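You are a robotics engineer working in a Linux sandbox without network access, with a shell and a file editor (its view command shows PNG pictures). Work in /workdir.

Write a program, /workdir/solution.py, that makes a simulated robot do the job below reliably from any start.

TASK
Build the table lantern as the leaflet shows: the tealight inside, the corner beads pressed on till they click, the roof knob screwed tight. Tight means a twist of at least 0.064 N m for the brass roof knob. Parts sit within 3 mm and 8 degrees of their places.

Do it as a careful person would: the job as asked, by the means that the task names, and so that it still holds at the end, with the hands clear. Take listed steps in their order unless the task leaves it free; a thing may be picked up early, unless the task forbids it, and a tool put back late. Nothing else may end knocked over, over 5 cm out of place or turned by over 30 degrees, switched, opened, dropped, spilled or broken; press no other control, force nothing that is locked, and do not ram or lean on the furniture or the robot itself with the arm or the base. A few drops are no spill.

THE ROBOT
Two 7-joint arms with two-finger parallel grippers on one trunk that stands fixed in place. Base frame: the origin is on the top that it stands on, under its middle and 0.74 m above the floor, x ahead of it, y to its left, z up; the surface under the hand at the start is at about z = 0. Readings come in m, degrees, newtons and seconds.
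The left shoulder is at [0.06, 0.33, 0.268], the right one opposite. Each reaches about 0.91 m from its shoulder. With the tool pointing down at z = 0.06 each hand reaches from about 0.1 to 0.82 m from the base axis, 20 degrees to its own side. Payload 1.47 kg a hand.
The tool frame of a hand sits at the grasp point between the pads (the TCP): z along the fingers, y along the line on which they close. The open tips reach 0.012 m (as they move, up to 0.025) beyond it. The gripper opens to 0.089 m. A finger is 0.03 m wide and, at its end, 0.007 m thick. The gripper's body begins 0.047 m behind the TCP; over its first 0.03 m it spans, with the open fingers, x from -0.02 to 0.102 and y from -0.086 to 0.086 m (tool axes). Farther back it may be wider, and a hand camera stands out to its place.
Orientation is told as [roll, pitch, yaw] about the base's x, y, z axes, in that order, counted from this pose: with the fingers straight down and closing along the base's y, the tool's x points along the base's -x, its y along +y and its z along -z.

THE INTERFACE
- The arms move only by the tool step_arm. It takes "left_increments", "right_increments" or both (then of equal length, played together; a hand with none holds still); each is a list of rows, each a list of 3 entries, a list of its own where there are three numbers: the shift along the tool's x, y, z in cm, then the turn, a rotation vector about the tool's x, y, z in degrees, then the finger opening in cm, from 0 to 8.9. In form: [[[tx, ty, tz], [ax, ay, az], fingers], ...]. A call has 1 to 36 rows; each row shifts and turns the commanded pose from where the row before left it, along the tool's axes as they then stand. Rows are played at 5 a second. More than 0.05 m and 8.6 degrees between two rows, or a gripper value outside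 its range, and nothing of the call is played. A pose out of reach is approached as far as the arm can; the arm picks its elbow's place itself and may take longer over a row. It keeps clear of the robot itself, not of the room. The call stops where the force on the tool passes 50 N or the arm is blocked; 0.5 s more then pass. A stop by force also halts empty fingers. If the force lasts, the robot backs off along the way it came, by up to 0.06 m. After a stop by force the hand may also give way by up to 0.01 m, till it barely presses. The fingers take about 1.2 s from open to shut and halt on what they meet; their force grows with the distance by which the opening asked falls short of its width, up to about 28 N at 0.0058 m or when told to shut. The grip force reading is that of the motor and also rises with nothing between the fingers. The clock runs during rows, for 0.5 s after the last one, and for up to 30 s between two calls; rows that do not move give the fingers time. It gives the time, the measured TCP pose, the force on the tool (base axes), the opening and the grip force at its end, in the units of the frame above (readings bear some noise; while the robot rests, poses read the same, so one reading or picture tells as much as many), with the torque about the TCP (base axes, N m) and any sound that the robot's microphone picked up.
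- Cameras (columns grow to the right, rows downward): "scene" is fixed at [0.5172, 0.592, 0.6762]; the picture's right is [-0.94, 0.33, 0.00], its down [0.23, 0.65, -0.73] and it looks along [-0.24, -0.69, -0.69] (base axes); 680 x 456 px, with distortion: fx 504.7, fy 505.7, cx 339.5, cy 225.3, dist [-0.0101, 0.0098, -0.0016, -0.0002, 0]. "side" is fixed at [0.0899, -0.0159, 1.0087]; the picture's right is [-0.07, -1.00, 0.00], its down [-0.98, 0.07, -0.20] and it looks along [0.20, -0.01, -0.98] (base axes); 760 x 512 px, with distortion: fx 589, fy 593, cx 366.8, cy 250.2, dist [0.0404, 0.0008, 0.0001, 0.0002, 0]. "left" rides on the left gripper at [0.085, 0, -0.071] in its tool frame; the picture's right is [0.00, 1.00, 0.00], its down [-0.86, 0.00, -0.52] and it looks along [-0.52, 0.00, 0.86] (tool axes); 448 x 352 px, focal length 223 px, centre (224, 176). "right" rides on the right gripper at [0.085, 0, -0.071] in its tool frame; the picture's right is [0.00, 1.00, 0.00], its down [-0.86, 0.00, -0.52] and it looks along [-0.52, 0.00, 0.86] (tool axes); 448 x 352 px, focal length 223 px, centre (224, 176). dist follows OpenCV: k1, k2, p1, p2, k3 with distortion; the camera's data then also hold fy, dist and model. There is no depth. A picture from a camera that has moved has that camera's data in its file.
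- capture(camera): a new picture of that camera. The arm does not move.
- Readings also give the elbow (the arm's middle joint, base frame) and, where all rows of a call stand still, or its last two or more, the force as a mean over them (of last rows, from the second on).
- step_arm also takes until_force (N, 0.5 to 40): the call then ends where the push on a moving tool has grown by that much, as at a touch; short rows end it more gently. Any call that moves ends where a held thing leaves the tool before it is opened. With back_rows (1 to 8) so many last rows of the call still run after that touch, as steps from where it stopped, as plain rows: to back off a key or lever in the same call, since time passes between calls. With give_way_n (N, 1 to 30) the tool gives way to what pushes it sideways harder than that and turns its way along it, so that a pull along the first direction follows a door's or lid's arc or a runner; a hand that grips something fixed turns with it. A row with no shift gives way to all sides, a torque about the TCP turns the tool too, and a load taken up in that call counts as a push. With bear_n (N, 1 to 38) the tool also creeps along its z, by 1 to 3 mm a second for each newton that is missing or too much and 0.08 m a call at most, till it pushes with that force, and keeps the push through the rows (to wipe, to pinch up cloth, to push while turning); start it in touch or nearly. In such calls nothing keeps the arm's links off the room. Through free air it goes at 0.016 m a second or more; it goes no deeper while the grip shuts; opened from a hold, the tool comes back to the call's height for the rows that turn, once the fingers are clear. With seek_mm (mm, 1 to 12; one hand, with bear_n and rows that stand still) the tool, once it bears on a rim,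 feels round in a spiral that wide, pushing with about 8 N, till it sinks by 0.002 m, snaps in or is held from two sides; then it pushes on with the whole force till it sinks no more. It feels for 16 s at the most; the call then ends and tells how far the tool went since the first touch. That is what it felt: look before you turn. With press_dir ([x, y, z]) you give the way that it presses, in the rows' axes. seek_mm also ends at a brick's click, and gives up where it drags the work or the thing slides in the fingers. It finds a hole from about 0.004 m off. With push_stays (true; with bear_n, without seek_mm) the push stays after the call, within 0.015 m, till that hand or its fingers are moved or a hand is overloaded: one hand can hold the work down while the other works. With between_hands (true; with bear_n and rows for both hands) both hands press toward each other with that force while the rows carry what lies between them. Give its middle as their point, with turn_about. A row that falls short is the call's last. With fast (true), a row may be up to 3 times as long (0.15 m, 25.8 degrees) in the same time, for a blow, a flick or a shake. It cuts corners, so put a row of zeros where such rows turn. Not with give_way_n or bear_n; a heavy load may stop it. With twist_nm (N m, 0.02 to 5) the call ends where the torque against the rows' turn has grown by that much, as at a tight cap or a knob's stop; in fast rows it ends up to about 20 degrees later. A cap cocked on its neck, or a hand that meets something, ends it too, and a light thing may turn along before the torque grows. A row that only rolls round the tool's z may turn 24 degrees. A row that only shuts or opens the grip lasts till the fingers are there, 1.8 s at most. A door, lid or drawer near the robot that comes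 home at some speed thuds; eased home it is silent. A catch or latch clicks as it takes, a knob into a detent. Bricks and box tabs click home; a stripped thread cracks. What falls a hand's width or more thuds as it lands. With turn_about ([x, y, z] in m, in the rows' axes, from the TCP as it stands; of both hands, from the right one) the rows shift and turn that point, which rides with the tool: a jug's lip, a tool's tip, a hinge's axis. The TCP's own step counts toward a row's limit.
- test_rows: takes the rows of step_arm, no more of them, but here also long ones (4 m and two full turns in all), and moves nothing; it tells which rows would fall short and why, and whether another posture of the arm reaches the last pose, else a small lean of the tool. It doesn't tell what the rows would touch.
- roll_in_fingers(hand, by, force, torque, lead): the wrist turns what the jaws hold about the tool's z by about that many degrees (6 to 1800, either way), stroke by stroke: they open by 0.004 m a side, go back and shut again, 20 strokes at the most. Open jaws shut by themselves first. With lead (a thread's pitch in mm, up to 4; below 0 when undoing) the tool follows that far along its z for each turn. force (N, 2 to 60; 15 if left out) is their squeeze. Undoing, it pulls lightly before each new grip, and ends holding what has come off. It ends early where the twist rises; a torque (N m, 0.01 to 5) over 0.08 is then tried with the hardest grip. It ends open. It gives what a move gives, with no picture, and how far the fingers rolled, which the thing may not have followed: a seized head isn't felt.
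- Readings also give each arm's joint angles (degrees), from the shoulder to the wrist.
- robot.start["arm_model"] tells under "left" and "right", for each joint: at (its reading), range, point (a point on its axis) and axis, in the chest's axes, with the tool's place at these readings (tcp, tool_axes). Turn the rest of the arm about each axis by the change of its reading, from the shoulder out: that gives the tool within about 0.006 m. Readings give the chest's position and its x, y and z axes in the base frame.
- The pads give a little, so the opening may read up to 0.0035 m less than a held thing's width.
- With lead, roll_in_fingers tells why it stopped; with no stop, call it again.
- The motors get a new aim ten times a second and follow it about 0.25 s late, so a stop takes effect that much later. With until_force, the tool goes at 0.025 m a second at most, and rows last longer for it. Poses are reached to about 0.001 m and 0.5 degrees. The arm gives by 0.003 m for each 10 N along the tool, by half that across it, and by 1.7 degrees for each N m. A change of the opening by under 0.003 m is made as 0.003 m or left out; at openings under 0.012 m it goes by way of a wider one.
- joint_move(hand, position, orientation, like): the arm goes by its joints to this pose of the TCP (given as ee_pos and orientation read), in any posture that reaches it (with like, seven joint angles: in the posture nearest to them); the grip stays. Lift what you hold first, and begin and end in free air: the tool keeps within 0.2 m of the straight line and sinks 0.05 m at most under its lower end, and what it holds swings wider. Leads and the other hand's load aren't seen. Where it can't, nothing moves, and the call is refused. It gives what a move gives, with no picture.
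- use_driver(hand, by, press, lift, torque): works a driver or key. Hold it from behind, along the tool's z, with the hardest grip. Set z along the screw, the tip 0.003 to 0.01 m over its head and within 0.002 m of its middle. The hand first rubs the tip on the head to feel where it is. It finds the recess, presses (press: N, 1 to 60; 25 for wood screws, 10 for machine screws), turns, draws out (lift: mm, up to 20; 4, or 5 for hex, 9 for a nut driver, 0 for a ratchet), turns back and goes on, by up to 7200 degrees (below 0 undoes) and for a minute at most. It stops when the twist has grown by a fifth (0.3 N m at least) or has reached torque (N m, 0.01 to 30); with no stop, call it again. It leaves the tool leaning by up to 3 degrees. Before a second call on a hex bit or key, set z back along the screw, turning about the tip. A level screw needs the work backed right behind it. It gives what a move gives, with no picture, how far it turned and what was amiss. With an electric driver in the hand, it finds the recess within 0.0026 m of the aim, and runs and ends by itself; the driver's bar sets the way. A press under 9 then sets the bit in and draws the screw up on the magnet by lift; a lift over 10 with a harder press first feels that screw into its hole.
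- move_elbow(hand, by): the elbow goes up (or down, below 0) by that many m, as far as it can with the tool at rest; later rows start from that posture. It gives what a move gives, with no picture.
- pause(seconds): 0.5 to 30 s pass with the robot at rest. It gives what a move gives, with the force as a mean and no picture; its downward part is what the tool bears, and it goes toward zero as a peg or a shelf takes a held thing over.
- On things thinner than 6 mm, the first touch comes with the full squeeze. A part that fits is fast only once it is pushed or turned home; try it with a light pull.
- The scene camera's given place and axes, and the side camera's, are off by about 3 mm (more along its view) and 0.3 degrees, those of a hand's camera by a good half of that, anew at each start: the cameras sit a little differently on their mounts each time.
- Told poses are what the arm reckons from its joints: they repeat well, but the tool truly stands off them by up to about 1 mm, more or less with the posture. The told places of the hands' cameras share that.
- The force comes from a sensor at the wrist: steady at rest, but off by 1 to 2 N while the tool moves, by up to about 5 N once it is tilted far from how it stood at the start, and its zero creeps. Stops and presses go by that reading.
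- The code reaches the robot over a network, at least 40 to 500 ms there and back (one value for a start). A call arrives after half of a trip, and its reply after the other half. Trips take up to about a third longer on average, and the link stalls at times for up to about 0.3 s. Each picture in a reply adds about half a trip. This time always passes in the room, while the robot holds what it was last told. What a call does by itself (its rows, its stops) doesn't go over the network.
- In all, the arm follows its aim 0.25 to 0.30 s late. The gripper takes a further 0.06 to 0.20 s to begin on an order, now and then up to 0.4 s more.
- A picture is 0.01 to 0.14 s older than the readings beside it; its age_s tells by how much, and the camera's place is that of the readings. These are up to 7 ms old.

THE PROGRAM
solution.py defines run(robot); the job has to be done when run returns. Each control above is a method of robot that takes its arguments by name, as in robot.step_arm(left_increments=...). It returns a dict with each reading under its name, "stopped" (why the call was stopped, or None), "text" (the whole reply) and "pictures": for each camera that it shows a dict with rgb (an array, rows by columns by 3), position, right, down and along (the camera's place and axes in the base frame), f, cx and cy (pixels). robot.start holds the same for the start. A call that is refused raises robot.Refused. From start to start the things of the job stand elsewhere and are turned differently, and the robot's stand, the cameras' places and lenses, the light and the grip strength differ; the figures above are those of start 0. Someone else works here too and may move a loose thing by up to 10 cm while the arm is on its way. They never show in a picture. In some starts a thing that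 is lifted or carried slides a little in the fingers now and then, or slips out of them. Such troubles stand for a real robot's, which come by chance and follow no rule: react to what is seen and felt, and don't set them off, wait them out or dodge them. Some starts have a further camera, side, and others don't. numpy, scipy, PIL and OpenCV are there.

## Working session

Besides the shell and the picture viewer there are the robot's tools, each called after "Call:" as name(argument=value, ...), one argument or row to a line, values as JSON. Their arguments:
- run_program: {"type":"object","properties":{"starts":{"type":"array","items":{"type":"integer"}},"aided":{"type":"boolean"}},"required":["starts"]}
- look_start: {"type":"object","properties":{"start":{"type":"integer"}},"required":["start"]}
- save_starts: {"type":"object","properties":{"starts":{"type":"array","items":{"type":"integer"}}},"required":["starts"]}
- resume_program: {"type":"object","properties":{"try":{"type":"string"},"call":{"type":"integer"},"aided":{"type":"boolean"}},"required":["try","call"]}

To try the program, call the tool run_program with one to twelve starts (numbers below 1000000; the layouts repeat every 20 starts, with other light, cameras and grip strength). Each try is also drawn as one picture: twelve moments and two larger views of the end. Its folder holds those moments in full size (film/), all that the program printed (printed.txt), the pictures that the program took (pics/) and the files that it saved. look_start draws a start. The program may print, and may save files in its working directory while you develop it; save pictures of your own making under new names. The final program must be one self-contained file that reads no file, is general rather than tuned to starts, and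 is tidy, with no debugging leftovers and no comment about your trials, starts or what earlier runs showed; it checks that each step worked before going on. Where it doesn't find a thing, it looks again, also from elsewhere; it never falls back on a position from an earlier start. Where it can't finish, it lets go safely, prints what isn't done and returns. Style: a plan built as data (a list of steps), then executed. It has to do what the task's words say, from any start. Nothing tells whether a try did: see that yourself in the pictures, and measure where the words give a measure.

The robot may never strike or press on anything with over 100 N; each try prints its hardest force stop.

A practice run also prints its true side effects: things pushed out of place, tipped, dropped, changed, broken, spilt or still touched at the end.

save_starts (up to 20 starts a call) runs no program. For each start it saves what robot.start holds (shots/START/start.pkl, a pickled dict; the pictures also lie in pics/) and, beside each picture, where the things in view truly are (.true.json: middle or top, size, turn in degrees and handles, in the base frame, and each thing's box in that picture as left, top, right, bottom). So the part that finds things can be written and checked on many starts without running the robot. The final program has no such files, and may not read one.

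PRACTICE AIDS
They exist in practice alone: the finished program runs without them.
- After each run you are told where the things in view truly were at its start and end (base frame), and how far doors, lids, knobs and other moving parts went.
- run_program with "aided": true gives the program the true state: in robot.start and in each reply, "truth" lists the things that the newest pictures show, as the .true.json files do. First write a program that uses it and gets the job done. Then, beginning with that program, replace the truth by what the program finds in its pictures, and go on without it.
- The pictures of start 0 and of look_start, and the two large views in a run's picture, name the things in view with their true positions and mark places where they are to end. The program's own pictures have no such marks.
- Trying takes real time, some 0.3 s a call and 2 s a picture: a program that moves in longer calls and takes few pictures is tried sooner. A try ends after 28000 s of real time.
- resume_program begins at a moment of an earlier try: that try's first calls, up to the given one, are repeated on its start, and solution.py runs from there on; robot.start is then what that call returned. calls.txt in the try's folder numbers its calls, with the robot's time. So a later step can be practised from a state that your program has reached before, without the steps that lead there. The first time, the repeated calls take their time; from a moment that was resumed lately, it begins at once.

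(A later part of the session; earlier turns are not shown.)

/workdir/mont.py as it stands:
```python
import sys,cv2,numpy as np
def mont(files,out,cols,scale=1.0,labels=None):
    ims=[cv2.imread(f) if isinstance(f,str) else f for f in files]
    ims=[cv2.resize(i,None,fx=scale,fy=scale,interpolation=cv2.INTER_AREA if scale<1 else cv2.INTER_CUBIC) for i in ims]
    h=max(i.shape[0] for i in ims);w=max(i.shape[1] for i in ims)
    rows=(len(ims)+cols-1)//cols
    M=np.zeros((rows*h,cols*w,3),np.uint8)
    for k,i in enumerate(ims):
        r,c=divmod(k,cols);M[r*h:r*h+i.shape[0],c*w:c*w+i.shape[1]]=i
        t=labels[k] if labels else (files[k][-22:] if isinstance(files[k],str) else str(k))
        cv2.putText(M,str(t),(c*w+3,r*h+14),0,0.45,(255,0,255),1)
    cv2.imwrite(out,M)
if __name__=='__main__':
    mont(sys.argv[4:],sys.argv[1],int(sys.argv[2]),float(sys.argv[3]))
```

Call:
run_program(
  starts=[139,140,141,142,143,144,145,146,147,148,149,150],
)

```text
start 139: the program ran to its end; ended at 1521 s after 761 calls; force stops 0; side effects: none; picture: runs/047_start139/film.png
truly, at the start (base frame, m): lantern base middle [0.335, 0.005, 0.066], turned -174.0 degrees; brass tealight dish middle [0.152, -0.101, 0.007], turned 120.0 degrees; tealight middle [0.344, -0.182, 0.009], turned 112.0 degrees; grooved post middle [0.464, 0.265, 0.062], turned 89.0 degrees; grooved post middle [0.463, 0.211, 0.062], turned 179.0 degrees; grooved post middle [0.462, 0.157, 0.062], turned 89.0 degrees; grooved post middle [0.461, 0.103, 0.062], turned 179.0 degrees; red window panel middle [0.494, -0.157, 0.052], turned -90.0 degrees; yellow window panel middle [0.414, -0.273, 0.052], turned -90.0 degrees; green window panel middle [0.494, -0.273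, 0.052], turned -90.0 degrees; blue window panel middle [0.414, -0.157, 0.052], turned -90.0 degrees; square frame middle [0.238, 0.232, 0.019], turned -119.0 degrees; copper roof middle [0.197, -0.216, 0.029], turned -143.0 degrees; white corner bead middle [0.182, 0.108, 0.008], turned 89.0 degrees; white corner bead middle [0.397, 0.135, 0.008], turned -86.0 degrees; white corner bead middle [0.355, -0.326, 0.008], turned -41.0 degrees
truly, at the end (base frame, m): lantern base middle [0.341, 0.002, 0.066], turned -174.0 degrees; brass tealight dish middle [0.341, 0.002, 0.021], turned 127.0 degrees; tealight middle [0.341, 0.001, 0.026], turned -152.0 degrees; grooved post middle [0.385, 0.058, 0.064], turned -174.0 degrees; grooved post middle [0.286, 0.046, 0.064], turned -83.0 degrees; grooved post middle [0.297, -0.054, 0.064], turned 6.0 degrees; grooved post middle [0.397, -0.042, 0.064], turned 96.0 degrees; red window panel middle [0.292, -0.004, 0.066], turned 96.0 degrees; yellow window panel middle [0.347, -0.048, 0.066], turned -174.0 degrees; green window panel middle [0.391, 0.008, 0.066], turned -83.0 degrees; blue window panel middle [0.336, 0.052, 0.066], turned 6.0 degrees; square frame middle [0.341, 0.002, 0.119], turned -174.0 degrees; copper roof middle [0.341, 0.002, 0.145], turned -85.0 degrees; white corner bead middle [0.385, 0.057, 0.131], turned 72.0 degrees; white corner bead middle [0.297, -0.053, 0.131], turned -170.0 degrees; white corner bead middle [0.286, 0.046, 0.131], turned 26.0 degrees
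bead 3 pressed on till it clicks: the bead has left the fingers
The lantern is built.

start 140: the program ran to its end; ended at 565 s after 332 calls; force stops 0; side effects: none; picture: runs/047_start140/film.png
truly, at the start (base frame, m): lantern base middle [0.319, 0.032, 0.066], turned -86.0 degrees; brass tealight dish middle [0.204, -0.095, 0.007], turned -164.0 degrees; tealight middle [0.352, -0.096, 0.009], turned 9.0 degrees; grooved post middle [0.478, 0.272, 0.062], turned 95.0 degrees; grooved post middle [0.483, 0.219, 0.062], turned -175.0 degrees; grooved post middle [0.487, 0.165, 0.062], turned 95.0 degrees; grooved post middle [0.492, 0.111, 0.062], turned -175.0 degrees; red window panel middle [0.494, -0.157, 0.052], turned -90.0 degrees; yellow window panel middle [0.414, -0.273, 0.052], turned -90.0 degrees; green window panel middle [0.494, -0.273, 0.052], turned -90.0 degrees; blue window panel middle [0.414, -0.157, 0.052], turned -90.0 degrees; square frame middle [0.31, 0.222, 0.019], turned -84.0 degrees; copper roof middle [0.226, -0.233, 0.029], turned 30.0 degrees; white corner bead middle [0.499, 0.033, 0.008], turned 75.0 degrees; white corner bead middle [0.447, -0.049, 0.008], turned -39.0 degrees; white corner bead middle [0.189, 0.039, 0.008], turned 111.0 degrees
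truly, at the end (base frame, m): lantern base middle [0.319, 0.031, 0.066], turned -86.0 degrees; brass tealight dish middle [0.32, 0.031, 0.021], turned -161.0 degrees; tealight middle [0.32, 0.031, 0.026], turned -16.0 degrees; grooved post middle [0.365, 0.084, 0.064], turned -176.0 degrees; grooved post middle [0.32, -0.32, 0.01], turned -120.0 degrees; grooved post middle [0.487, 0.165, 0.062], turned 95.0 degrees; grooved post middle [0.492, 0.111, 0.062], turned -175.0 degrees; red window panel middle [0.494, -0.157, 0.052], turned -90.0 degrees; yellow window panel middle [0.414, -0.273, 0.052], turned -90.0 degrees; green window panel middle [0.494, -0.273, 0.052], turned -90.0 degrees; blue window panel middle [0.414, -0.157, 0.052], turned -90.0 degrees; square frame middle [0.31, 0.222, 0.019], turned -84.0 degrees; copper roof middle [0.226, -0.233, 0.029], turned 30.0 degrees; white corner bead middle [0.499, 0.033, 0.008], turned 75.0 degrees; white corner bead middle [0.447, -0.049, 0.008], turned -39.0 degrees; white corner bead middle [0.189, 0.039, 0.008], turned 111.0 degrees
post 2 onto its rod: the post has left the fingers
post 2 onto its rod: the post is not where it was
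post 2 onto its rod: the post is not where it was
post 2 onto its rod: the post is not where it was
post 2 onto its rod: the post is not where it was
post 2 onto its rod: the post is not where it was
post 2 onto its rod: the post is not where it was
post 2 onto its rod: the post is not where it was
post 2 onto its rod: the post is not where it was
post 2 onto its rod: the post is not where it was
Not done: post 2 onto its rod; post 3 onto its rod; post 4 onto its rod; blue panel between its posts; green panel between its posts; yellow panel between its posts; red panel between its posts; frame onto the rods; bead 1 pressed on till it clicks; bead 2 pressed on till it clicks; bead 3 pressed on till it clicks; bead 4 pressed on till it clicks; roof onto the frame; knob screwed tight; hands clear

start 141: the program ran to its end; ended at 1206 s after 596 calls; force stops 0; side effects: none; picture: runs/047_start141/film.png
truly, at the start (base frame, m): lantern base middle [0.331, 0.036, 0.066], turned -100.0 degrees; brass tealight dish middle [0.316, -0.155, 0.007], turned 72.0 degrees; tealight middle [0.089, -0.012, 0.009], turned 70.0 degrees; grooved post middle [0.474, 0.263, 0.062], turned 89.0 degrees; grooved post middle [0.474, 0.209, 0.062], turned 179.0 degrees; grooved post middle [0.473, 0.155, 0.062], turned 89.0 degrees; grooved post middle [0.473, 0.101, 0.062], turned 179.0 degrees; red window panel middle [0.494, -0.157, 0.052], turned -90.0 degrees; yellow window panel middle [0.414, -0.273, 0.052], turned -90.0 degrees; green window panel middle [0.494, -0.273, 0.052], turned -90.0 degrees; blue window panel middle [0.414, -0.157, 0.052], turned -90.0 degrees; square frame middle [0.296, 0.237, 0.019], turned -83.0 degrees; copper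 roof middle [0.255, -0.255, 0.029], turned 9.0 degrees; white corner bead middle [0.403, 0.203, 0.008], turned 38.0 degrees; white corner bead middle [0.272, -0.073, 0.008], turned -171.0 degrees; white corner bead middle [0.346, -0.097, 0.008], turned 172.0 degrees
truly, at the end (base frame, m): lantern base middle [0.333, 0.035, 0.066], turned -101.0 degrees; brass tealight dish middle [0.334, 0.035, 0.021], turned 93.0 degrees; tealight middle [0.334, 0.035, 0.026], turned 59.0 degrees; grooved post middle [0.392, 0.075, 0.064], turned 170.0 degrees; grooved post middle [0.294, 0.094, 0.064], turned -102.0 degrees; grooved post middle [0.275, -0.004, 0.064], turned -11.0 degrees; grooved post middle [0.373, -0.023, 0.064], turned 79.0 degrees; red window panel middle [0.284, 0.045, 0.066], turned -101.0 degrees; yellow window panel middle [0.324, -0.013, 0.066], turned -11.0 degrees; green window panel middle [0.382, 0.026, 0.066], turned -101.0 degrees; blue window panel middle [0.343, 0.084, 0.066], turned -11.0 degrees; square frame middle [0.334, 0.035, 0.119], turned -101.0 degrees; copper roof middle [0.334, 0.035, 0.145], turned 78.0 degrees; white corner bead middle [0.392, 0.075, 0.131], turned 27.0 degrees; white corner bead middle [0.294, 0.094, 0.131], turned -123.0 degrees; white corner bead middle [0.275, -0.004, 0.131], turned -137.0 degrees
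bead 4 pressed on till it clicks: the bead does not go in
The lantern is built.

start 142: the program ran to its end; ended at 1330 s after 699 calls; force stops 0; side effects: none; picture: runs/047_start142/film.png
truly, at the start (base frame, m): lantern base middle [0.344, -0.007, 0.066], turned -6.0 degrees; brass tealight dish middle [0.105, -0.195, 0.007], turned 109.0 degrees; tealight middle [0.337, -0.367, 0.009], turned -35.0 degrees; grooved post middle [0.479, 0.246, 0.062], turned 86.0 degrees; grooved post middle [0.475, 0.192, 0.062], turned 176.0 degrees; grooved post middle [0.472, 0.138, 0.062], turned 86.0 degrees; grooved post middle [0.468, 0.084, 0.062], turned 176.0 degrees; red window panel middle [0.494, -0.157, 0.052], turned -90.0 degrees; yellow window panel middle [0.414, -0.273, 0.052], turned -90.0 degrees; green window panel middle [0.494, -0.273, 0.052], turned -90.0 degrees; blue window panel middle [0.414, -0.157, 0.052], turned -90.0 degrees; square frame middle [0.207, 0.2, 0.019], turned -67.0 degrees; copper roof middle [0.629, -0.289, 0.029], turned -92.0 degrees; white corner bead middle [0.569, 0.339, 0.008], turned -61.0 degrees; white corner bead middle [0.481, -0.056, 0.008], turned -101.0 degrees; white corner bead middle [0.242, -0.131, 0.008], turned -113.0 degrees
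truly, at the end (base frame, m): lantern base middle [0.35, -0.007, 0.066], turned -10.0 degrees; brass tealight dish middle [0.35, -0.006, 0.021], turned 69.0 degrees; tealight middle [0.35, -0.007, 0.026], turned -44.0 degrees; grooved post middle [0.408, 0.034, 0.064], turned 170.0 degrees; grooved post middle [0.309, 0.051, 0.064], turned -10.0 degrees; grooved post middle [0.292, -0.048, 0.064], turned -11.0 degrees; grooved post middle [0.391, -0.065, 0.064], turned 80.0 degrees; red window panel middle [0.3, 0.002, 0.066], turned 80.0 degrees; yellow window panel middle [0.341, -0.056, 0.066], turned 170.0 degrees; green window panel middle [0.399, -0.015, 0.066], turned -100.0 degrees; blue window panel middle [0.359, 0.043, 0.066], turned -10.0 degrees; square frame middle [0.35, -0.007, 0.119], turned -100.0 degrees; copper roof middle [0.35, -0.007, 0.145], turned -100.0 degrees; white corner bead middle [0.391, -0.065, 0.131], turned -124.0 degrees; white corner bead middle [0.292, -0.048, 0.131], turned -126.0 degrees; white corner bead middle [0.408, 0.034, 0.131], turned -65.0 degrees
dish into the base: the dish has left the fingers
post 2 onto its rod: the post has left the fingers
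The lantern is built.

start 143: the program ran to its end; ended at 956 s after 503 calls; force stops 0; side effects: none; picture: runs/047_start143/film.png
truly, at the start (base frame, m): lantern base middle [0.347, -0.103, 0.066], turned -91.0 degrees; brass tealight dish middle [0.21, -0.205, 0.007], turned -144.0 degrees; tealight middle [0.311, -0.247, 0.009], turned 57.0 degrees; grooved post middle [0.481, 0.18, 0.062], turned 84.0 degrees; grooved post middle [0.475, 0.126, 0.062], turned 174.0 degrees; grooved post middle [0.47, 0.072, 0.062], turned 84.0 degrees; grooved post middle [0.464, 0.018, 0.062], turned 174.0 degrees; red window panel middle [0.476, -0.3, 0.052], turned -90.0 degrees; yellow window panel middle [0.396, -0.415, 0.052], turned -90.0 degrees; green window panel middle [0.476, -0.416, 0.052], turned -90.0 degrees; blue window panel middle [0.397, -0.299, 0.052], turned -90.0 degrees; square frame middle [0.237, 0.081, 0.019], turned -63.0 degrees; copper roof middle [0.177, -0.458, 0.029], turned 5.0 degrees; white corner bead middle [0.502, -0.035, 0.008], turned 78.0 degrees; white corner bead middle [0.23, -0.064, 0.008], turned -104.0 degrees; white corner bead middle [0.594, -0.388, 0.008], turned -37.0 degrees
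truly, at the end (base frame, m): lantern base middle [0.347, -0.103, 0.066], turned -91.0 degrees; brass tealight dish middle [0.21, -0.205, 0.007], turned -144.0 degrees; tealight middle [0.311, -0.247, 0.009], turned 57.0 degrees; grooved post middle [0.481, 0.18, 0.062], turned 84.0 degrees; grooved post middle [0.475, 0.126, 0.062], turned 174.0 degrees; grooved post middle [0.47, 0.072, 0.062], turned 84.0 degrees; grooved post middle [0.464, 0.018, 0.062], turned 174.0 degrees; red window panel middle [0.476, -0.3, 0.052], turned -90.0 degrees; yellow window panel middle [0.396, -0.415, 0.052], turned -90.0 degrees; green window panel middle [0.476, -0.416, 0.052], turned -90.0 degrees; blue window panel middle [0.397, -0.299, 0.052], turned -90.0 degrees; square frame middle [0.237, 0.081, 0.019], turned -63.0 degrees; copper roof middle [0.177, -0.458, 0.029], turned 5.0 degrees; white corner bead middle [0.502, -0.035, 0.008], turned 78.0 degrees; white corner bead middle [0.23, -0.064, 0.008], turned -104.0 degrees; white corner bead middle [0.594, -0.388, 0.008], turned -37.0 degrees
dish into the base: the dish is not where it was
dish into the base: the dish is not where it was
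dish into the base: the dish is not where it was
dish into the base: the dish is not where it was
dish into the base: the dish is nowhere to be seen
Not done: dish into the base; tealight into the dish; post 1 onto its rod; post 2 onto its rod; post 3 onto its rod; post 4 onto its rod; blue panel between its posts; green panel between its posts; yellow panel between its posts; red panel between its posts; frame onto the rods; bead 1 pressed on till it clicks; bead 2 pressed on till it clicks; bead 3 pressed on till it clicks; bead 4 pressed on till it clicks; roof onto the frame; knob screwed tight; hands clear

start 144: the program ran to its end; ended at 1394 s after 598 calls; force stops 0; side effects: none; picture: runs/047_start144/film.png
truly, at the start (base frame, m): lantern base middle [0.253, -0.306, 0.066], turned 95.0 degrees; brass tealight dish middle [0.446, -0.616, 0.007], turned -101.0 degrees; tealight middle [0.251, -0.502, 0.009], turned -35.0 degrees; grooved post middle [0.469, -0.004, 0.062], turned 92.0 degrees; grooved post middle [0.471, -0.058, 0.062], turned -178.0 degrees; grooved post middle [0.473, -0.112, 0.062], turned 92.0 degrees; grooved post middle [0.475, -0.166, 0.062], turned -178.0 degrees; red window panel middle [0.494, -0.397, 0.052], turned -88.0 degrees; yellow window panel middle [0.418, -0.516, 0.052], turned -88.0 degrees; green window panel middle [0.498, -0.513, 0.052], turned -88.0 degrees; blue window panel middle [0.414, -0.4, 0.052], turned -88.0 degrees; square frame middle [0.294, -0.054, 0.019], turned -103.0 degrees; copper roof middle [0.138, -0.507, 0.029], turned 83.0 degrees; white corner bead middle [0.431, -0.242, 0.008], turned -151.0 degrees; white corner bead middle [0.36, -0.47, 0.008], turned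 142.0 degrees; white corner bead middle [0.387, -0.269, 0.008], turned -5.0 degrees
truly, at the end (base frame, m): lantern base middle [0.266, -0.242, 0.066], turned 93.0 degrees; brass tealight dish middle [0.266, -0.243, 0.021], turned -12.0 degrees; tealight middle [0.266, -0.243, 0.026], turned -32.0 degrees; grooved post middle [0.314, -0.189, 0.064], turned -178.0 degrees; grooved post middle [0.213, -0.195, 0.064], turned -86.0 degrees; grooved post middle [0.319, -0.289, 0.064], turned 93.0 degrees; grooved post middle [0.219, -0.295, 0.064], turned 2.0 degrees; red window panel middle [0.217, -0.245, 0.066], turned -87.0 degrees; yellow window panel middle [0.27, -0.292, 0.066], turned 3.0 degrees; green window panel middle [0.316, -0.24, 0.066], turned -87.0 degrees; blue window panel middle [0.264, -0.192, 0.066], turned -177.0 degrees; square frame middle [0.266, -0.242, 0.119], turned -177.0 degrees; copper roof middle [0.266, -0.242, 0.145], turned 93.0 degrees; white corner bead middle [0.219, -0.295, 0.131], turned 121.0 degrees; white corner bead middle [0.214, -0.195, 0.131], turned -125.0 degrees; white corner bead middle [0.319, -0.289, 0.131], turned -3.0 degrees
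red panel between its posts: the red panel is out of reach
knob screwed tight: the knob is not where it was
The lantern is built.

start 145: the program ran to its end; ended at 587 s after 378 calls; force stops 0; side effects: none; picture: runs/047_start145/film.png
truly, at the start (base frame, m): lantern base middle [0.359, 0.003, 0.066], turned -77.0 degrees; brass tealight dish middle [0.184, -0.058, 0.007], turned 141.0 degrees; tealight middle [0.481, 0.035, 0.009], turned -103.0 degrees; grooved post middle [0.463, 0.299, 0.062], turned 94.0 degrees; grooved post middle [0.467, 0.245, 0.062], turned -176.0 degrees; grooved post middle [0.471, 0.191, 0.062], turned 94.0 degrees; grooved post middle [0.474, 0.137, 0.062], turned -176.0 degrees; red window panel middle [0.474, -0.182, 0.052], turned -86.0 degrees; yellow window panel middle [0.403, -0.303, 0.052], turned -86.0 degrees; green window panel middle [0.483, -0.297, 0.052], turned -86.0 degrees; blue window panel middle [0.394, -0.188, 0.052], turned -86.0 degrees; square frame middle [0.33, 0.223, 0.019], turned -77.0 degrees; copper roof middle [0.221, -0.333, 0.029], turned -120.0 degrees; white corner bead middle [0.308, 0.34, 0.008], turned 159.0 degrees; white corner bead middle [0.496, -0.032, 0.008], turned -86.0 degrees; white corner bead middle [0.173, 0.186, 0.008], turned -51.0 degrees
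truly, at the end (base frame, m): lantern base middle [0.375, 0.023, 0.066], turned -70.0 degrees; brass tealight dish middle [0.375, 0.022, 0.021], turned 160.0 degrees; tealight middle [0.375, 0.023, 0.026], turned -113.0 degrees; grooved post middle [0.439, -0.007, 0.064], turned 110.0 degrees; grooved post middle [0.345, -0.041, 0.064], turned 20.0 degrees; grooved post middle [0.404, 0.087, 0.064], turned -160.0 degrees; grooved post middle [0.31, 0.053, 0.064], turned -70.0 degrees; red window panel middle [0.475, -0.182, 0.052], turned -88.0 degrees; yellow window panel middle [0.4, -0.3, 0.052], turned -88.0 degrees; green window panel middle [0.483, -0.295, 0.059], turned -89.0 degrees; blue window panel middle [0.357, 0.07, 0.066], turned 20.0 degrees; square frame middle [0.33, 0.223, 0.019], turned -77.0 degrees; copper roof middle [0.221, -0.333, 0.029], turned -120.0 degrees; white corner bead middle [0.308, 0.34, 0.008], turned 159.0 degrees; white corner bead middle [0.496, -0.032, 0.008], turned -86.0 degrees; white corner bead middle [0.173, 0.186, 0.008], turned -51.0 degrees
green panel between its posts: stopped in row 1 (right hand): the force on the tool changed by as much as was asked; the commanded pose now lies on the row's line, as far along as the tool got
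green panel between its posts: stopped in row 1 (right hand): the force on the tool changed by as much as was asked; the commanded pose now lies on the row's line, as far along as the tool got
green panel between its posts: stopped in row 1 (right hand): the force on the tool changed by as much as was asked; the commanded pose now lies on the row's line, as far along as the tool got
green panel between its posts: stopped in row 1 (right hand): the force on the tool changed by as much as was asked; the commanded pose now lies on the row's line, as far along as the tool got
green panel between its posts: stopped in row 1 (right hand): the force on the tool changed by as much as was asked; the commanded pose now lies on the row's line, as far along as the tool got
green panel between its posts: stopped in row 1 (right hand): the force on the tool changed by as much as was asked; the commanded pose now lies on the row's line, as far along as the tool got
green panel between its posts: stopped in row 1 (right hand): the force on the tool changed by as much as was asked; the commanded pose now lies on the row's line, as far along as the tool got
green panel between its posts: stopped in row 1 (right hand): the force on the tool changed by as much as was asked; the commanded pose now lies on the row's line, as far along as the tool got
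green panel between its posts: stopped in row 1 (right hand): the force on the tool changed by as much as was asked; the commanded pose now lies on the row's line, as far along as the tool got
green panel between its posts: stopped in row 1 (right hand): the force on the tool changed by as much as was asked; the commanded pose now lies on the row's line, as far along as the tool got
Not done: green panel between its posts; yellow panel between its posts; red panel between its posts; frame onto the rods; bead 1 pressed on till it clicks; bead 2 pressed on till it clicks; bead 3 pressed on till it clicks; bead 4 pressed on till it clicks; roof onto the frame; knob screwed tight; hands clear

start 146: the program ran to its end; ended at 981 s after 498 calls; force stops 0; side effects: none; picture: runs/047_start146/film.png
truly, at the start (base frame, m): lantern base middle [0.347, 0.01, 0.066], turned -90.0 degrees; brass tealight dish middle [0.289, -0.122, 0.007], turned 71.0 degrees; tealight middle [0.499, 0.001, 0.009], turned -69.0 degrees; grooved post middle [0.476, 0.275, 0.062], turned 89.0 degrees; grooved post middle [0.476, 0.221, 0.062], turned 179.0 degrees; grooved post middle [0.475, 0.167, 0.062], turned 89.0 degrees; grooved post middle [0.474, 0.113, 0.062], turned 179.0 degrees; red window panel middle [0.494, -0.157, 0.052], turned -90.0 degrees; yellow window panel middle [0.414, -0.273, 0.052], turned -90.0 degrees; green window panel middle [0.494, -0.273, 0.052], turned -90.0 degrees; blue window panel middle [0.414, -0.157, 0.052], turned -90.0 degrees; square frame middle [0.194, 0.196, 0.019], turned -123.0 degrees; copper roof middle [0.222, -0.327, 0.029], turned -44.0 degrees; white corner bead middle [0.367, -0.119, 0.008], turned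 101.0 degrees; white corner bead middle [0.447, -0.061, 0.008], turned 6.0 degrees; white corner bead middle [0.147, -0.053, 0.008], turned -157.0 degrees
truly, at the end (base frame, m): lantern base middle [0.358, 0.008, 0.066], turned -88.0 degrees; brass tealight dish middle [0.359, 0.008, 0.021], turned 45.0 degrees; tealight middle [0.359, 0.008, 0.026], turned 22.0 degrees; grooved post middle [0.407, 0.06, 0.064], turned -178.0 degrees; grooved post middle [0.306, 0.056, 0.064], turned -88.0 degrees; grooved post middle [0.31, -0.044, 0.064], turned 2.0 degrees; grooved post middle [0.41, -0.04, 0.064], turned 92.0 degrees; red window panel middle [0.308, 0.006, 0.066], turned 92.0 degrees; yellow window panel middle [0.36, -0.042, 0.066], turned -178.0 degrees; green window panel middle [0.408, 0.01, 0.066], turned -88.0 degrees; blue window panel middle [0.356, 0.058, 0.066], turned 2.0 degrees; square frame middle [0.358, 0.008, 0.119], turned -178.0 degrees; copper roof middle [0.359, 0.009, 0.145], turned 2.0 degrees; white corner bead middle [0.31, -0.044, 0.131], turned 128.0 degrees; white corner bead middle [0.41, -0.04, 0.131], turned 46.0 degrees; white corner bead middle [0.406, 0.06, 0.131], turned 175.0 degrees
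The lantern is built.

start 147: the program ran to its end; ended at 1131 s after 562 calls; force stops 0; side effects: none; picture: runs/047_start147/film.png
truly, at the start (base frame, m): lantern base middle [0.35, 0.041, 0.066], turned -92.0 degrees; brass tealight dish middle [0.322, -0.075, 0.007], turned 163.0 degrees; tealight middle [0.221, -0.043, 0.009], turned -161.0 degrees; grooved post middle [0.445, 0.323, 0.062], turned 95.0 degrees; grooved post middle [0.451, 0.27, 0.062], turned -175.0 degrees; grooved post middle [0.456, 0.216, 0.062], turned 95.0 degrees; grooved post middle [0.461, 0.162, 0.062], turned -175.0 degrees; red window panel middle [0.494, -0.157, 0.052], turned -90.0 degrees; yellow window panel middle [0.414, -0.273, 0.052], turned -90.0 degrees; green window panel middle [0.494, -0.273, 0.052], turned -90.0 degrees; blue window panel middle [0.414, -0.157, 0.052], turned -90.0 degrees; square frame middle [0.319, 0.216, 0.019], turned -86.0 degrees; copper roof middle [0.292, -0.311, 0.029], turned -114.0 degrees; white corner bead middle [0.173, 0.143, 0.008], turned -147.0 degrees; white corner bead middle [0.502, 0.025, 0.008], turned 17.0 degrees; white corner bead middle [0.459, -0.017, 0.008], turned -37.0 degrees
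truly, at the end (base frame, m): lantern base middle [0.357, 0.041, 0.066], turned -94.0 degrees; brass tealight dish middle [0.357, 0.041, 0.021], turned 100.0 degrees; tealight middle [0.357, 0.04, 0.026], turned -134.0 degrees; grooved post middle [0.304, -0.006, 0.064], turned -4.0 degrees; grooved post middle [0.41, 0.087, 0.064], turned 176.0 degrees; grooved post middle [0.31, 0.094, 0.064], turned -93.0 degrees; grooved post middle [0.403, -0.013, 0.064], turned 85.0 degrees; red window panel middle [0.307, 0.044, 0.066], turned 86.0 degrees; yellow window panel middle [0.353, -0.009, 0.066], turned 176.0 degrees; green window panel middle [0.407, 0.037, 0.066], turned -94.0 degrees; blue window panel middle [0.36, 0.09, 0.066], turned -4.0 degrees; square frame middle [0.357, 0.041, 0.119], turned -94.0 degrees; copper roof middle [0.357, 0.041, 0.145], turned -95.0 degrees; white corner bead middle [0.31, 0.094, 0.131], turned -163.0 degrees; white corner bead middle [0.303, -0.006, 0.131], turned -16.0 degrees; white corner bead middle [0.403, -0.013, 0.131], turned -38.0 degrees
The lantern is built.

start 148: the program ran to its end; ended at 1227 s after 600 calls; force stops 0; side effects: none; picture: runs/047_start148/film.png
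truly, at the start (base frame, m): lantern base middle [0.387, -0.193, 0.066], turned 91.0 degrees; brass tealight dish middle [0.219, -0.165, 0.007], turned -31.0 degrees; tealight middle [0.348, -0.441, 0.009], turned -6.0 degrees; grooved post middle [0.474, 0.099, 0.062], turned 88.0 degrees; grooved post middle [0.472, 0.045, 0.062], turned 178.0 degrees; grooved post middle [0.471, -0.009, 0.062], turned 88.0 degrees; grooved post middle [0.469, -0.063, 0.062], turned 178.0 degrees; red window panel middle [0.494, -0.357, 0.052], turned -90.0 degrees; yellow window panel middle [0.415, -0.473, 0.052], turned -90.0 degrees; green window panel middle [0.494, -0.473, 0.052], turned -90.0 degrees; blue window panel middle [0.415, -0.357, 0.052], turned -90.0 degrees; square frame middle [0.261, -0.012, 0.019], turned -89.0 degrees; copper roof middle [0.162, -0.486, 0.029], turned -77.0 degrees; white corner bead middle [0.261, -0.354, 0.008], turned -65.0 degrees; white corner bead middle [0.489, -0.2, 0.008], turned -74.0 degrees; white corner bead middle [0.376, 0.052, 0.008], turned 148.0 degrees
truly, at the end (base frame, m): lantern base middle [0.349, -0.192, 0.066], turned 88.0 degrees; brass tealight dish middle [0.349, -0.192, 0.021], turned -93.0 degrees; tealight middle [0.349, -0.193, 0.026], turned 52.0 degrees; grooved post middle [0.401, -0.144, 0.064], turned 179.0 degrees; grooved post middle [0.301, -0.14, 0.064], turned -92.0 degrees; grooved post middle [0.297, -0.24, 0.064], turned -2.0 degrees; grooved post middle [0.397, -0.244, 0.064], turned 88.0 degrees; red window panel middle [0.3, -0.191, 0.066], turned -92.0 degrees; yellow window panel middle [0.347, -0.242, 0.066], turned -2.0 degrees; green window panel middle [0.399, -0.195, 0.066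], turned -92.0 degrees; blue window panel middle [0.351, -0.143, 0.066], turned -2.0 degrees; square frame middle [0.349, -0.192, 0.119], turned 177.0 degrees; copper roof middle [0.349, -0.192, 0.145], turned -93.0 degrees; white corner bead middle [0.301, -0.141, 0.131], turned -67.0 degrees; white corner bead middle [0.397, -0.244, 0.131], turned -77.0 degrees; white corner bead middle [0.401, -0.144, 0.131], turned 154.0 degrees
bead 4 pressed on till it clicks: the bead is out of reach
The lantern is built.

start 149: the program ran to its end; ended at 1193 s after 635 calls; force stops 0; side effects: none; picture: runs/047_start149/film.png
truly, at the start (base frame, m): lantern base middle [0.232, -0.019, 0.066], turned 80.0 degrees; brass tealight dish middle [0.183, -0.314, 0.007], turned -14.0 degrees; tealight middle [0.091, -0.157, 0.009], turned 148.0 degrees; grooved post middle [0.384, 0.232, 0.062], turned 96.0 degrees; grooved post middle [0.39, 0.178, 0.062], turned -174.0 degrees; grooved post middle [0.395, 0.125, 0.062], turned 96.0 degrees; grooved post middle [0.401, 0.071, 0.062], turned -174.0 degrees; red window panel middle [0.45, -0.232, 0.052], turned -91.0 degrees; yellow window panel middle [0.367, -0.346, 0.052], turned -91.0 degrees; green window panel middle [0.447, -0.348, 0.052], turned -91.0 degrees; blue window panel middle [0.37, -0.23, 0.052], turned -91.0 degrees; square frame middle [0.206, 0.178, 0.019], turned -60.0 degrees; copper roof middle [0.247, -0.43, 0.029], turned 56.0 degrees; white corner bead middle [0.247, -0.144, 0.008], turned -67.0 degrees; white corner bead middle [0.551, -0.318, 0.008], turned 173.0 degrees; white corner bead middle [0.28, -0.199, 0.008], turned -102.0 degrees
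truly, at the end (base frame, m): lantern base middle [0.277, 0.009, 0.066], turned 79.0 degrees; brass tealight dish middle [0.278, 0.008, 0.021], turned 64.0 degrees; tealight middle [0.278, 0.008, 0.026], turned 77.0 degrees; grooved post middle [0.317, -0.05, 0.064], turned 79.0 degrees; grooved post middle [0.336, 0.048, 0.064], turned 169.0 degrees; grooved post middle [0.218, -0.031, 0.064], turned -11.0 degrees; grooved post middle [0.237, 0.068, 0.064], turned -101.0 degrees; red window panel middle [0.228, 0.019, 0.066], turned -101.0 degrees; yellow window panel middle [0.268, -0.04, 0.066], turned -11.0 degrees; green window panel middle [0.326, -0.001, 0.066], turned -101.0 degrees; blue window panel middle [0.286, 0.058, 0.066], turned -11.0 degrees; square frame middle [0.277, 0.009, 0.119], turned -101.0 degrees; copper roof middle [0.277, 0.009, 0.145], turned 78.0 degrees; white corner bead middle [0.317, -0.05, 0.131], turned -106.0 degrees; white corner bead middle [0.218, -0.031, 0.131], turned -138.0 degrees; white corner bead middle [0.336, 0.048, 0.131], turned -95.0 degrees
calibrate the hands' cameras: the base is not where it was
bead 4 pressed on till it clicks: the bead is out of reach
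The lantern is built.

start 150: the program ran to its end; ended at 956 s after 500 calls; force stops 0; side effects: none; picture: runs/047_start150/film.png
truly, at the start (base frame, m): lantern base middle [0.343, -0.02, 0.066], turned -89.0 degrees; brass tealight dish middle [0.336, -0.163, 0.007], turned -169.0 degrees; tealight middle [0.141, -0.084, 0.009], turned 52.0 degrees; grooved post middle [0.465, 0.299, 0.062], turned 98.0 degrees; grooved post middle [0.472, 0.245, 0.062], turned -172.0 degrees; grooved post middle [0.479, 0.192, 0.062], turned 98.0 degrees; grooved post middle [0.486, 0.138, 0.062], turned -172.0 degrees; red window panel middle [0.487, -0.174, 0.052], turned -89.0 degrees; yellow window panel middle [0.408, -0.291, 0.052], turned -89.0 degrees; green window panel middle [0.488, -0.29, 0.052], turned -89.0 degrees; blue window panel middle [0.407, -0.175, 0.052], turned -89.0 degrees; square frame middle [0.256, 0.218, 0.019], turned -59.0 degrees; copper roof middle [0.201, -0.263, 0.029], turned 168.0 degrees; white corner bead middle [0.469, -0.033, 0.008], turned 52.0 degrees; white corner bead middle [0.232, -0.108, 0.008], turned 0.0 degrees; white corner bead middle [0.55, -0.282, 0.008], turned 72.0 degrees
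truly, at the end (base frame, m): lantern base middle [0.347, -0.023, 0.066], turned -90.0 degrees; brass tealight dish middle [0.348, -0.023, 0.021], turned -75.0 degrees; tealight middle [0.348, -0.023, 0.026], turned 112.0 degrees; grooved post middle [0.297, 0.027, 0.064], turned -89.0 degrees; grooved post middle [0.397, 0.028, 0.064], turned -180.0 degrees; grooved post middle [0.297, -0.073, 0.064], turned 0.0 degrees; grooved post middle [0.398, -0.073, 0.064], turned 90.0 degrees; red window panel middle [0.297, -0.023, 0.066], turned 90.0 degrees; yellow window panel middle [0.348, -0.073, 0.066], turned -180.0 degrees; green window panel middle [0.397, -0.023, 0.066], turned -90.0 degrees; blue window panel middle [0.347, 0.027, 0.066], turned 0.0 degrees; square frame middle [0.347, -0.023, 0.119], turned -90.0 degrees; copper roof middle [0.348, -0.023, 0.145], turned 180.0 degrees; white corner bead middle [0.398, -0.073, 0.131], turned 24.0 degrees; white corner bead middle [0.298, -0.073, 0.131], turned -6.0 degrees; white corner bead middle [0.397, 0.027, 0.131], turned 98.0 degrees
The lantern is built.
```

```bash
cd /workdir; for s in 140 143 145; do ls runs/047_start$s/pics | grep png | wc -l; done; ls runs/047_start143/pics | grep png | head -24 | tr '\n' ' '; cat runs/047_start143/pics/$(ls runs/047_start143/pics | grep json | sed -n 6p)
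```

```text
51
104
73
000_left.png 000_right.png 000_scene.png 000_side.png 011_left.png 016_left.png 025_right.png 030_right.png 035_right.png 041_right.png 046_right.png 051_right.png 057_right.png 066_left.png 071_left.png 076_left.png 081_left.png 086_left.png 091_left.png 100_right.png 104_right.png 109_right.png 115_right.png 121_right.png {"position": [0.3194, -0.1854, 0.4502], "right": [-1.0, -0.0007, -0.0031], "down": [-0.0022, 0.8567, 0.5159], "along": [0.0022, 0.5159, -0.8567], "f": 223.2, "cx": 224.0, "cy": 176.0, "age_s": 0.034}
```

```bash
cd /workdir && cat > pp.py <<'E'
# pp.py RUN START idx-expr cols scale : montage of a run's pics/ (hand captures in order)
import sys,glob,cv2
from mont import mont
F=sorted((f for f in glob.glob(f'runs/{sys.argv[1]}_start{sys.argv[2]}/pics/*.png') if '/000_' not in f),key=lambda f:int(f.split('/')[-1].split('_')[0]))
I=eval('['+sys.argv[3]+']')
mont([cv2.imread(F[i]) for i in I],'v/a.png',int(sys.argv[4]),float(sys.argv[5]),[f"{i%len(F)} {F[i].split('/')[-1][:-4]}" for i in I])
E
python pp.py 047 143 "2,3,4,13,14,15" 3 1
```

```text
(no output)
```

View /workdir/v/a.png

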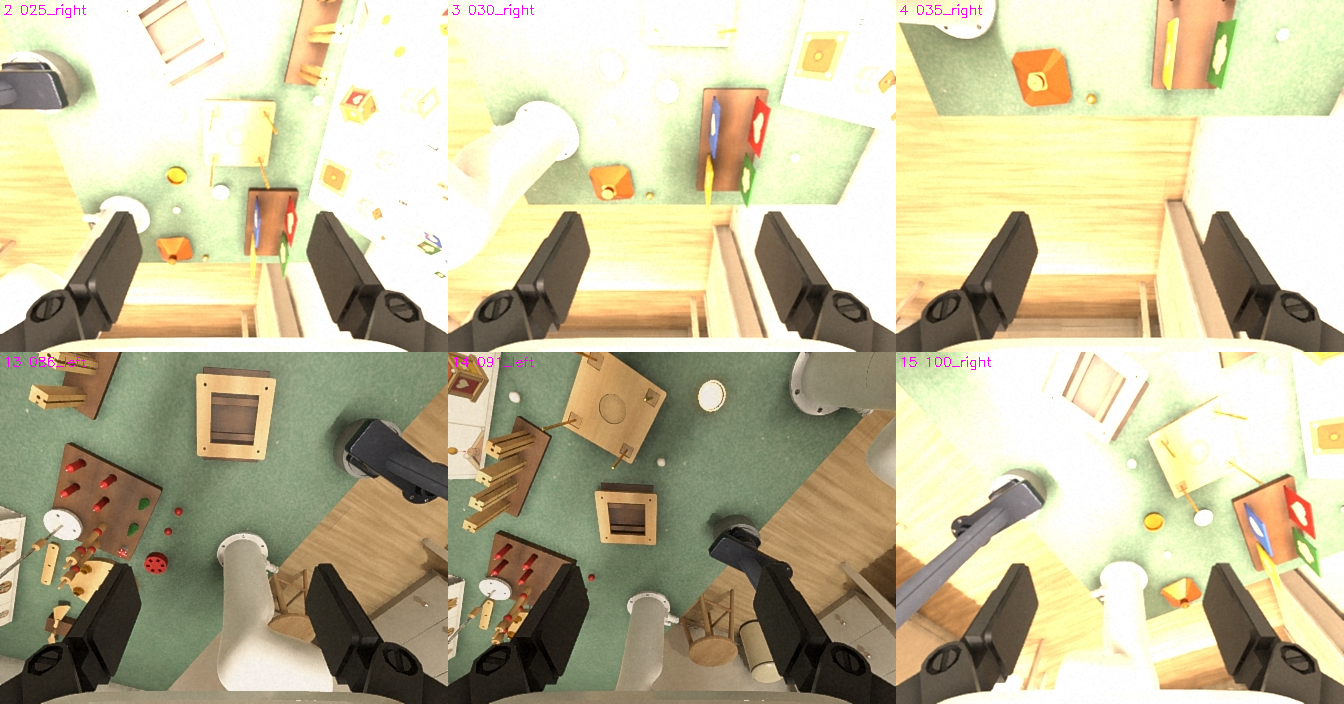

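```bash
cd /workdir && wc -l src/*.py && cat mk.sh && ls
```

```text
  203 src/a_base.py
  147 src/b_hand.py
  227 src/c_view.py
  237 src/d_parts.py
  162 src/e_find.py
  279 src/f_bench.py
  685 src/g_job.py
 1940 total
#!/bin/bash
cd /workdir; if [ "$1" = final ]; then cat src/[a-g]_*.py > solution.py; else cat src/[a-g]_*.py dev.py > solution.py; fi; python -c "exec(open('solution.py').read().replace(\"open('log.txt','w')\",'None'))"
att.py
bs.py
dbg.py
dev.py
drops.pkl
ds.py
e1.py
e10.py
e11.py
e12.py
e13.py
e14.py
e15.py
e16.py
e17.py
e2.py
e3.py
e4.py
e5.py
e6.py
e7.py
e8.py
e9.py
ed.py
ed1.py
final_a.py
geo.py
grooves.pkl
hs.py
hv.py
lg.sh
lib0.py
lint.py
loc_035.pkl
loc_036.pkl
loc_037.pkl
m1.py
m1b.py
m1c.py
mk.sh
mkloc.py
mkx.sh
mont.py
o1.txt
o2.txt
pics
pp.py
pv.py
q.sh
qq.sh
runs
shots
sl.py
solution.py
src
src_038
src_040
src_041
src_042
src_043
src_044
start0
t.py
t1.py
t10.py
t11.py
t12.py
t13.py
t14.py
t15.py
t16.py
t17.py
t18.py
t19.py
t2.py
t20.py
t21.py
t22.py
t23.py
t24.py
t25.py
t26.py
t27.py
t28.py
t29.py
t3.py
t30.py
t31.py
t32.py
t33.py
t34.py
t35.py
t36.py
t37.py
t38.py
t4.py
t40.py
t41.py
t42.py
t43.py
t44.py
t45.py
t46.py
t47.py
t48.py
t49.py
t5.py
t50.py
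t51.py
t52.py
t53.py
t54.py
t55.py
t56.py
t57.py
t58.py
t58_042.pkl
t58_043.pkl
t59.py
t6.py
t60.py
t61.py
t62.py
t63.py
t7.py
t8.py
t9.py
tb.sh
tl.sh
tr.py
tw.py
v
vis.py
x0.py
x1.py
x2.py
x3.py
x4.py
```

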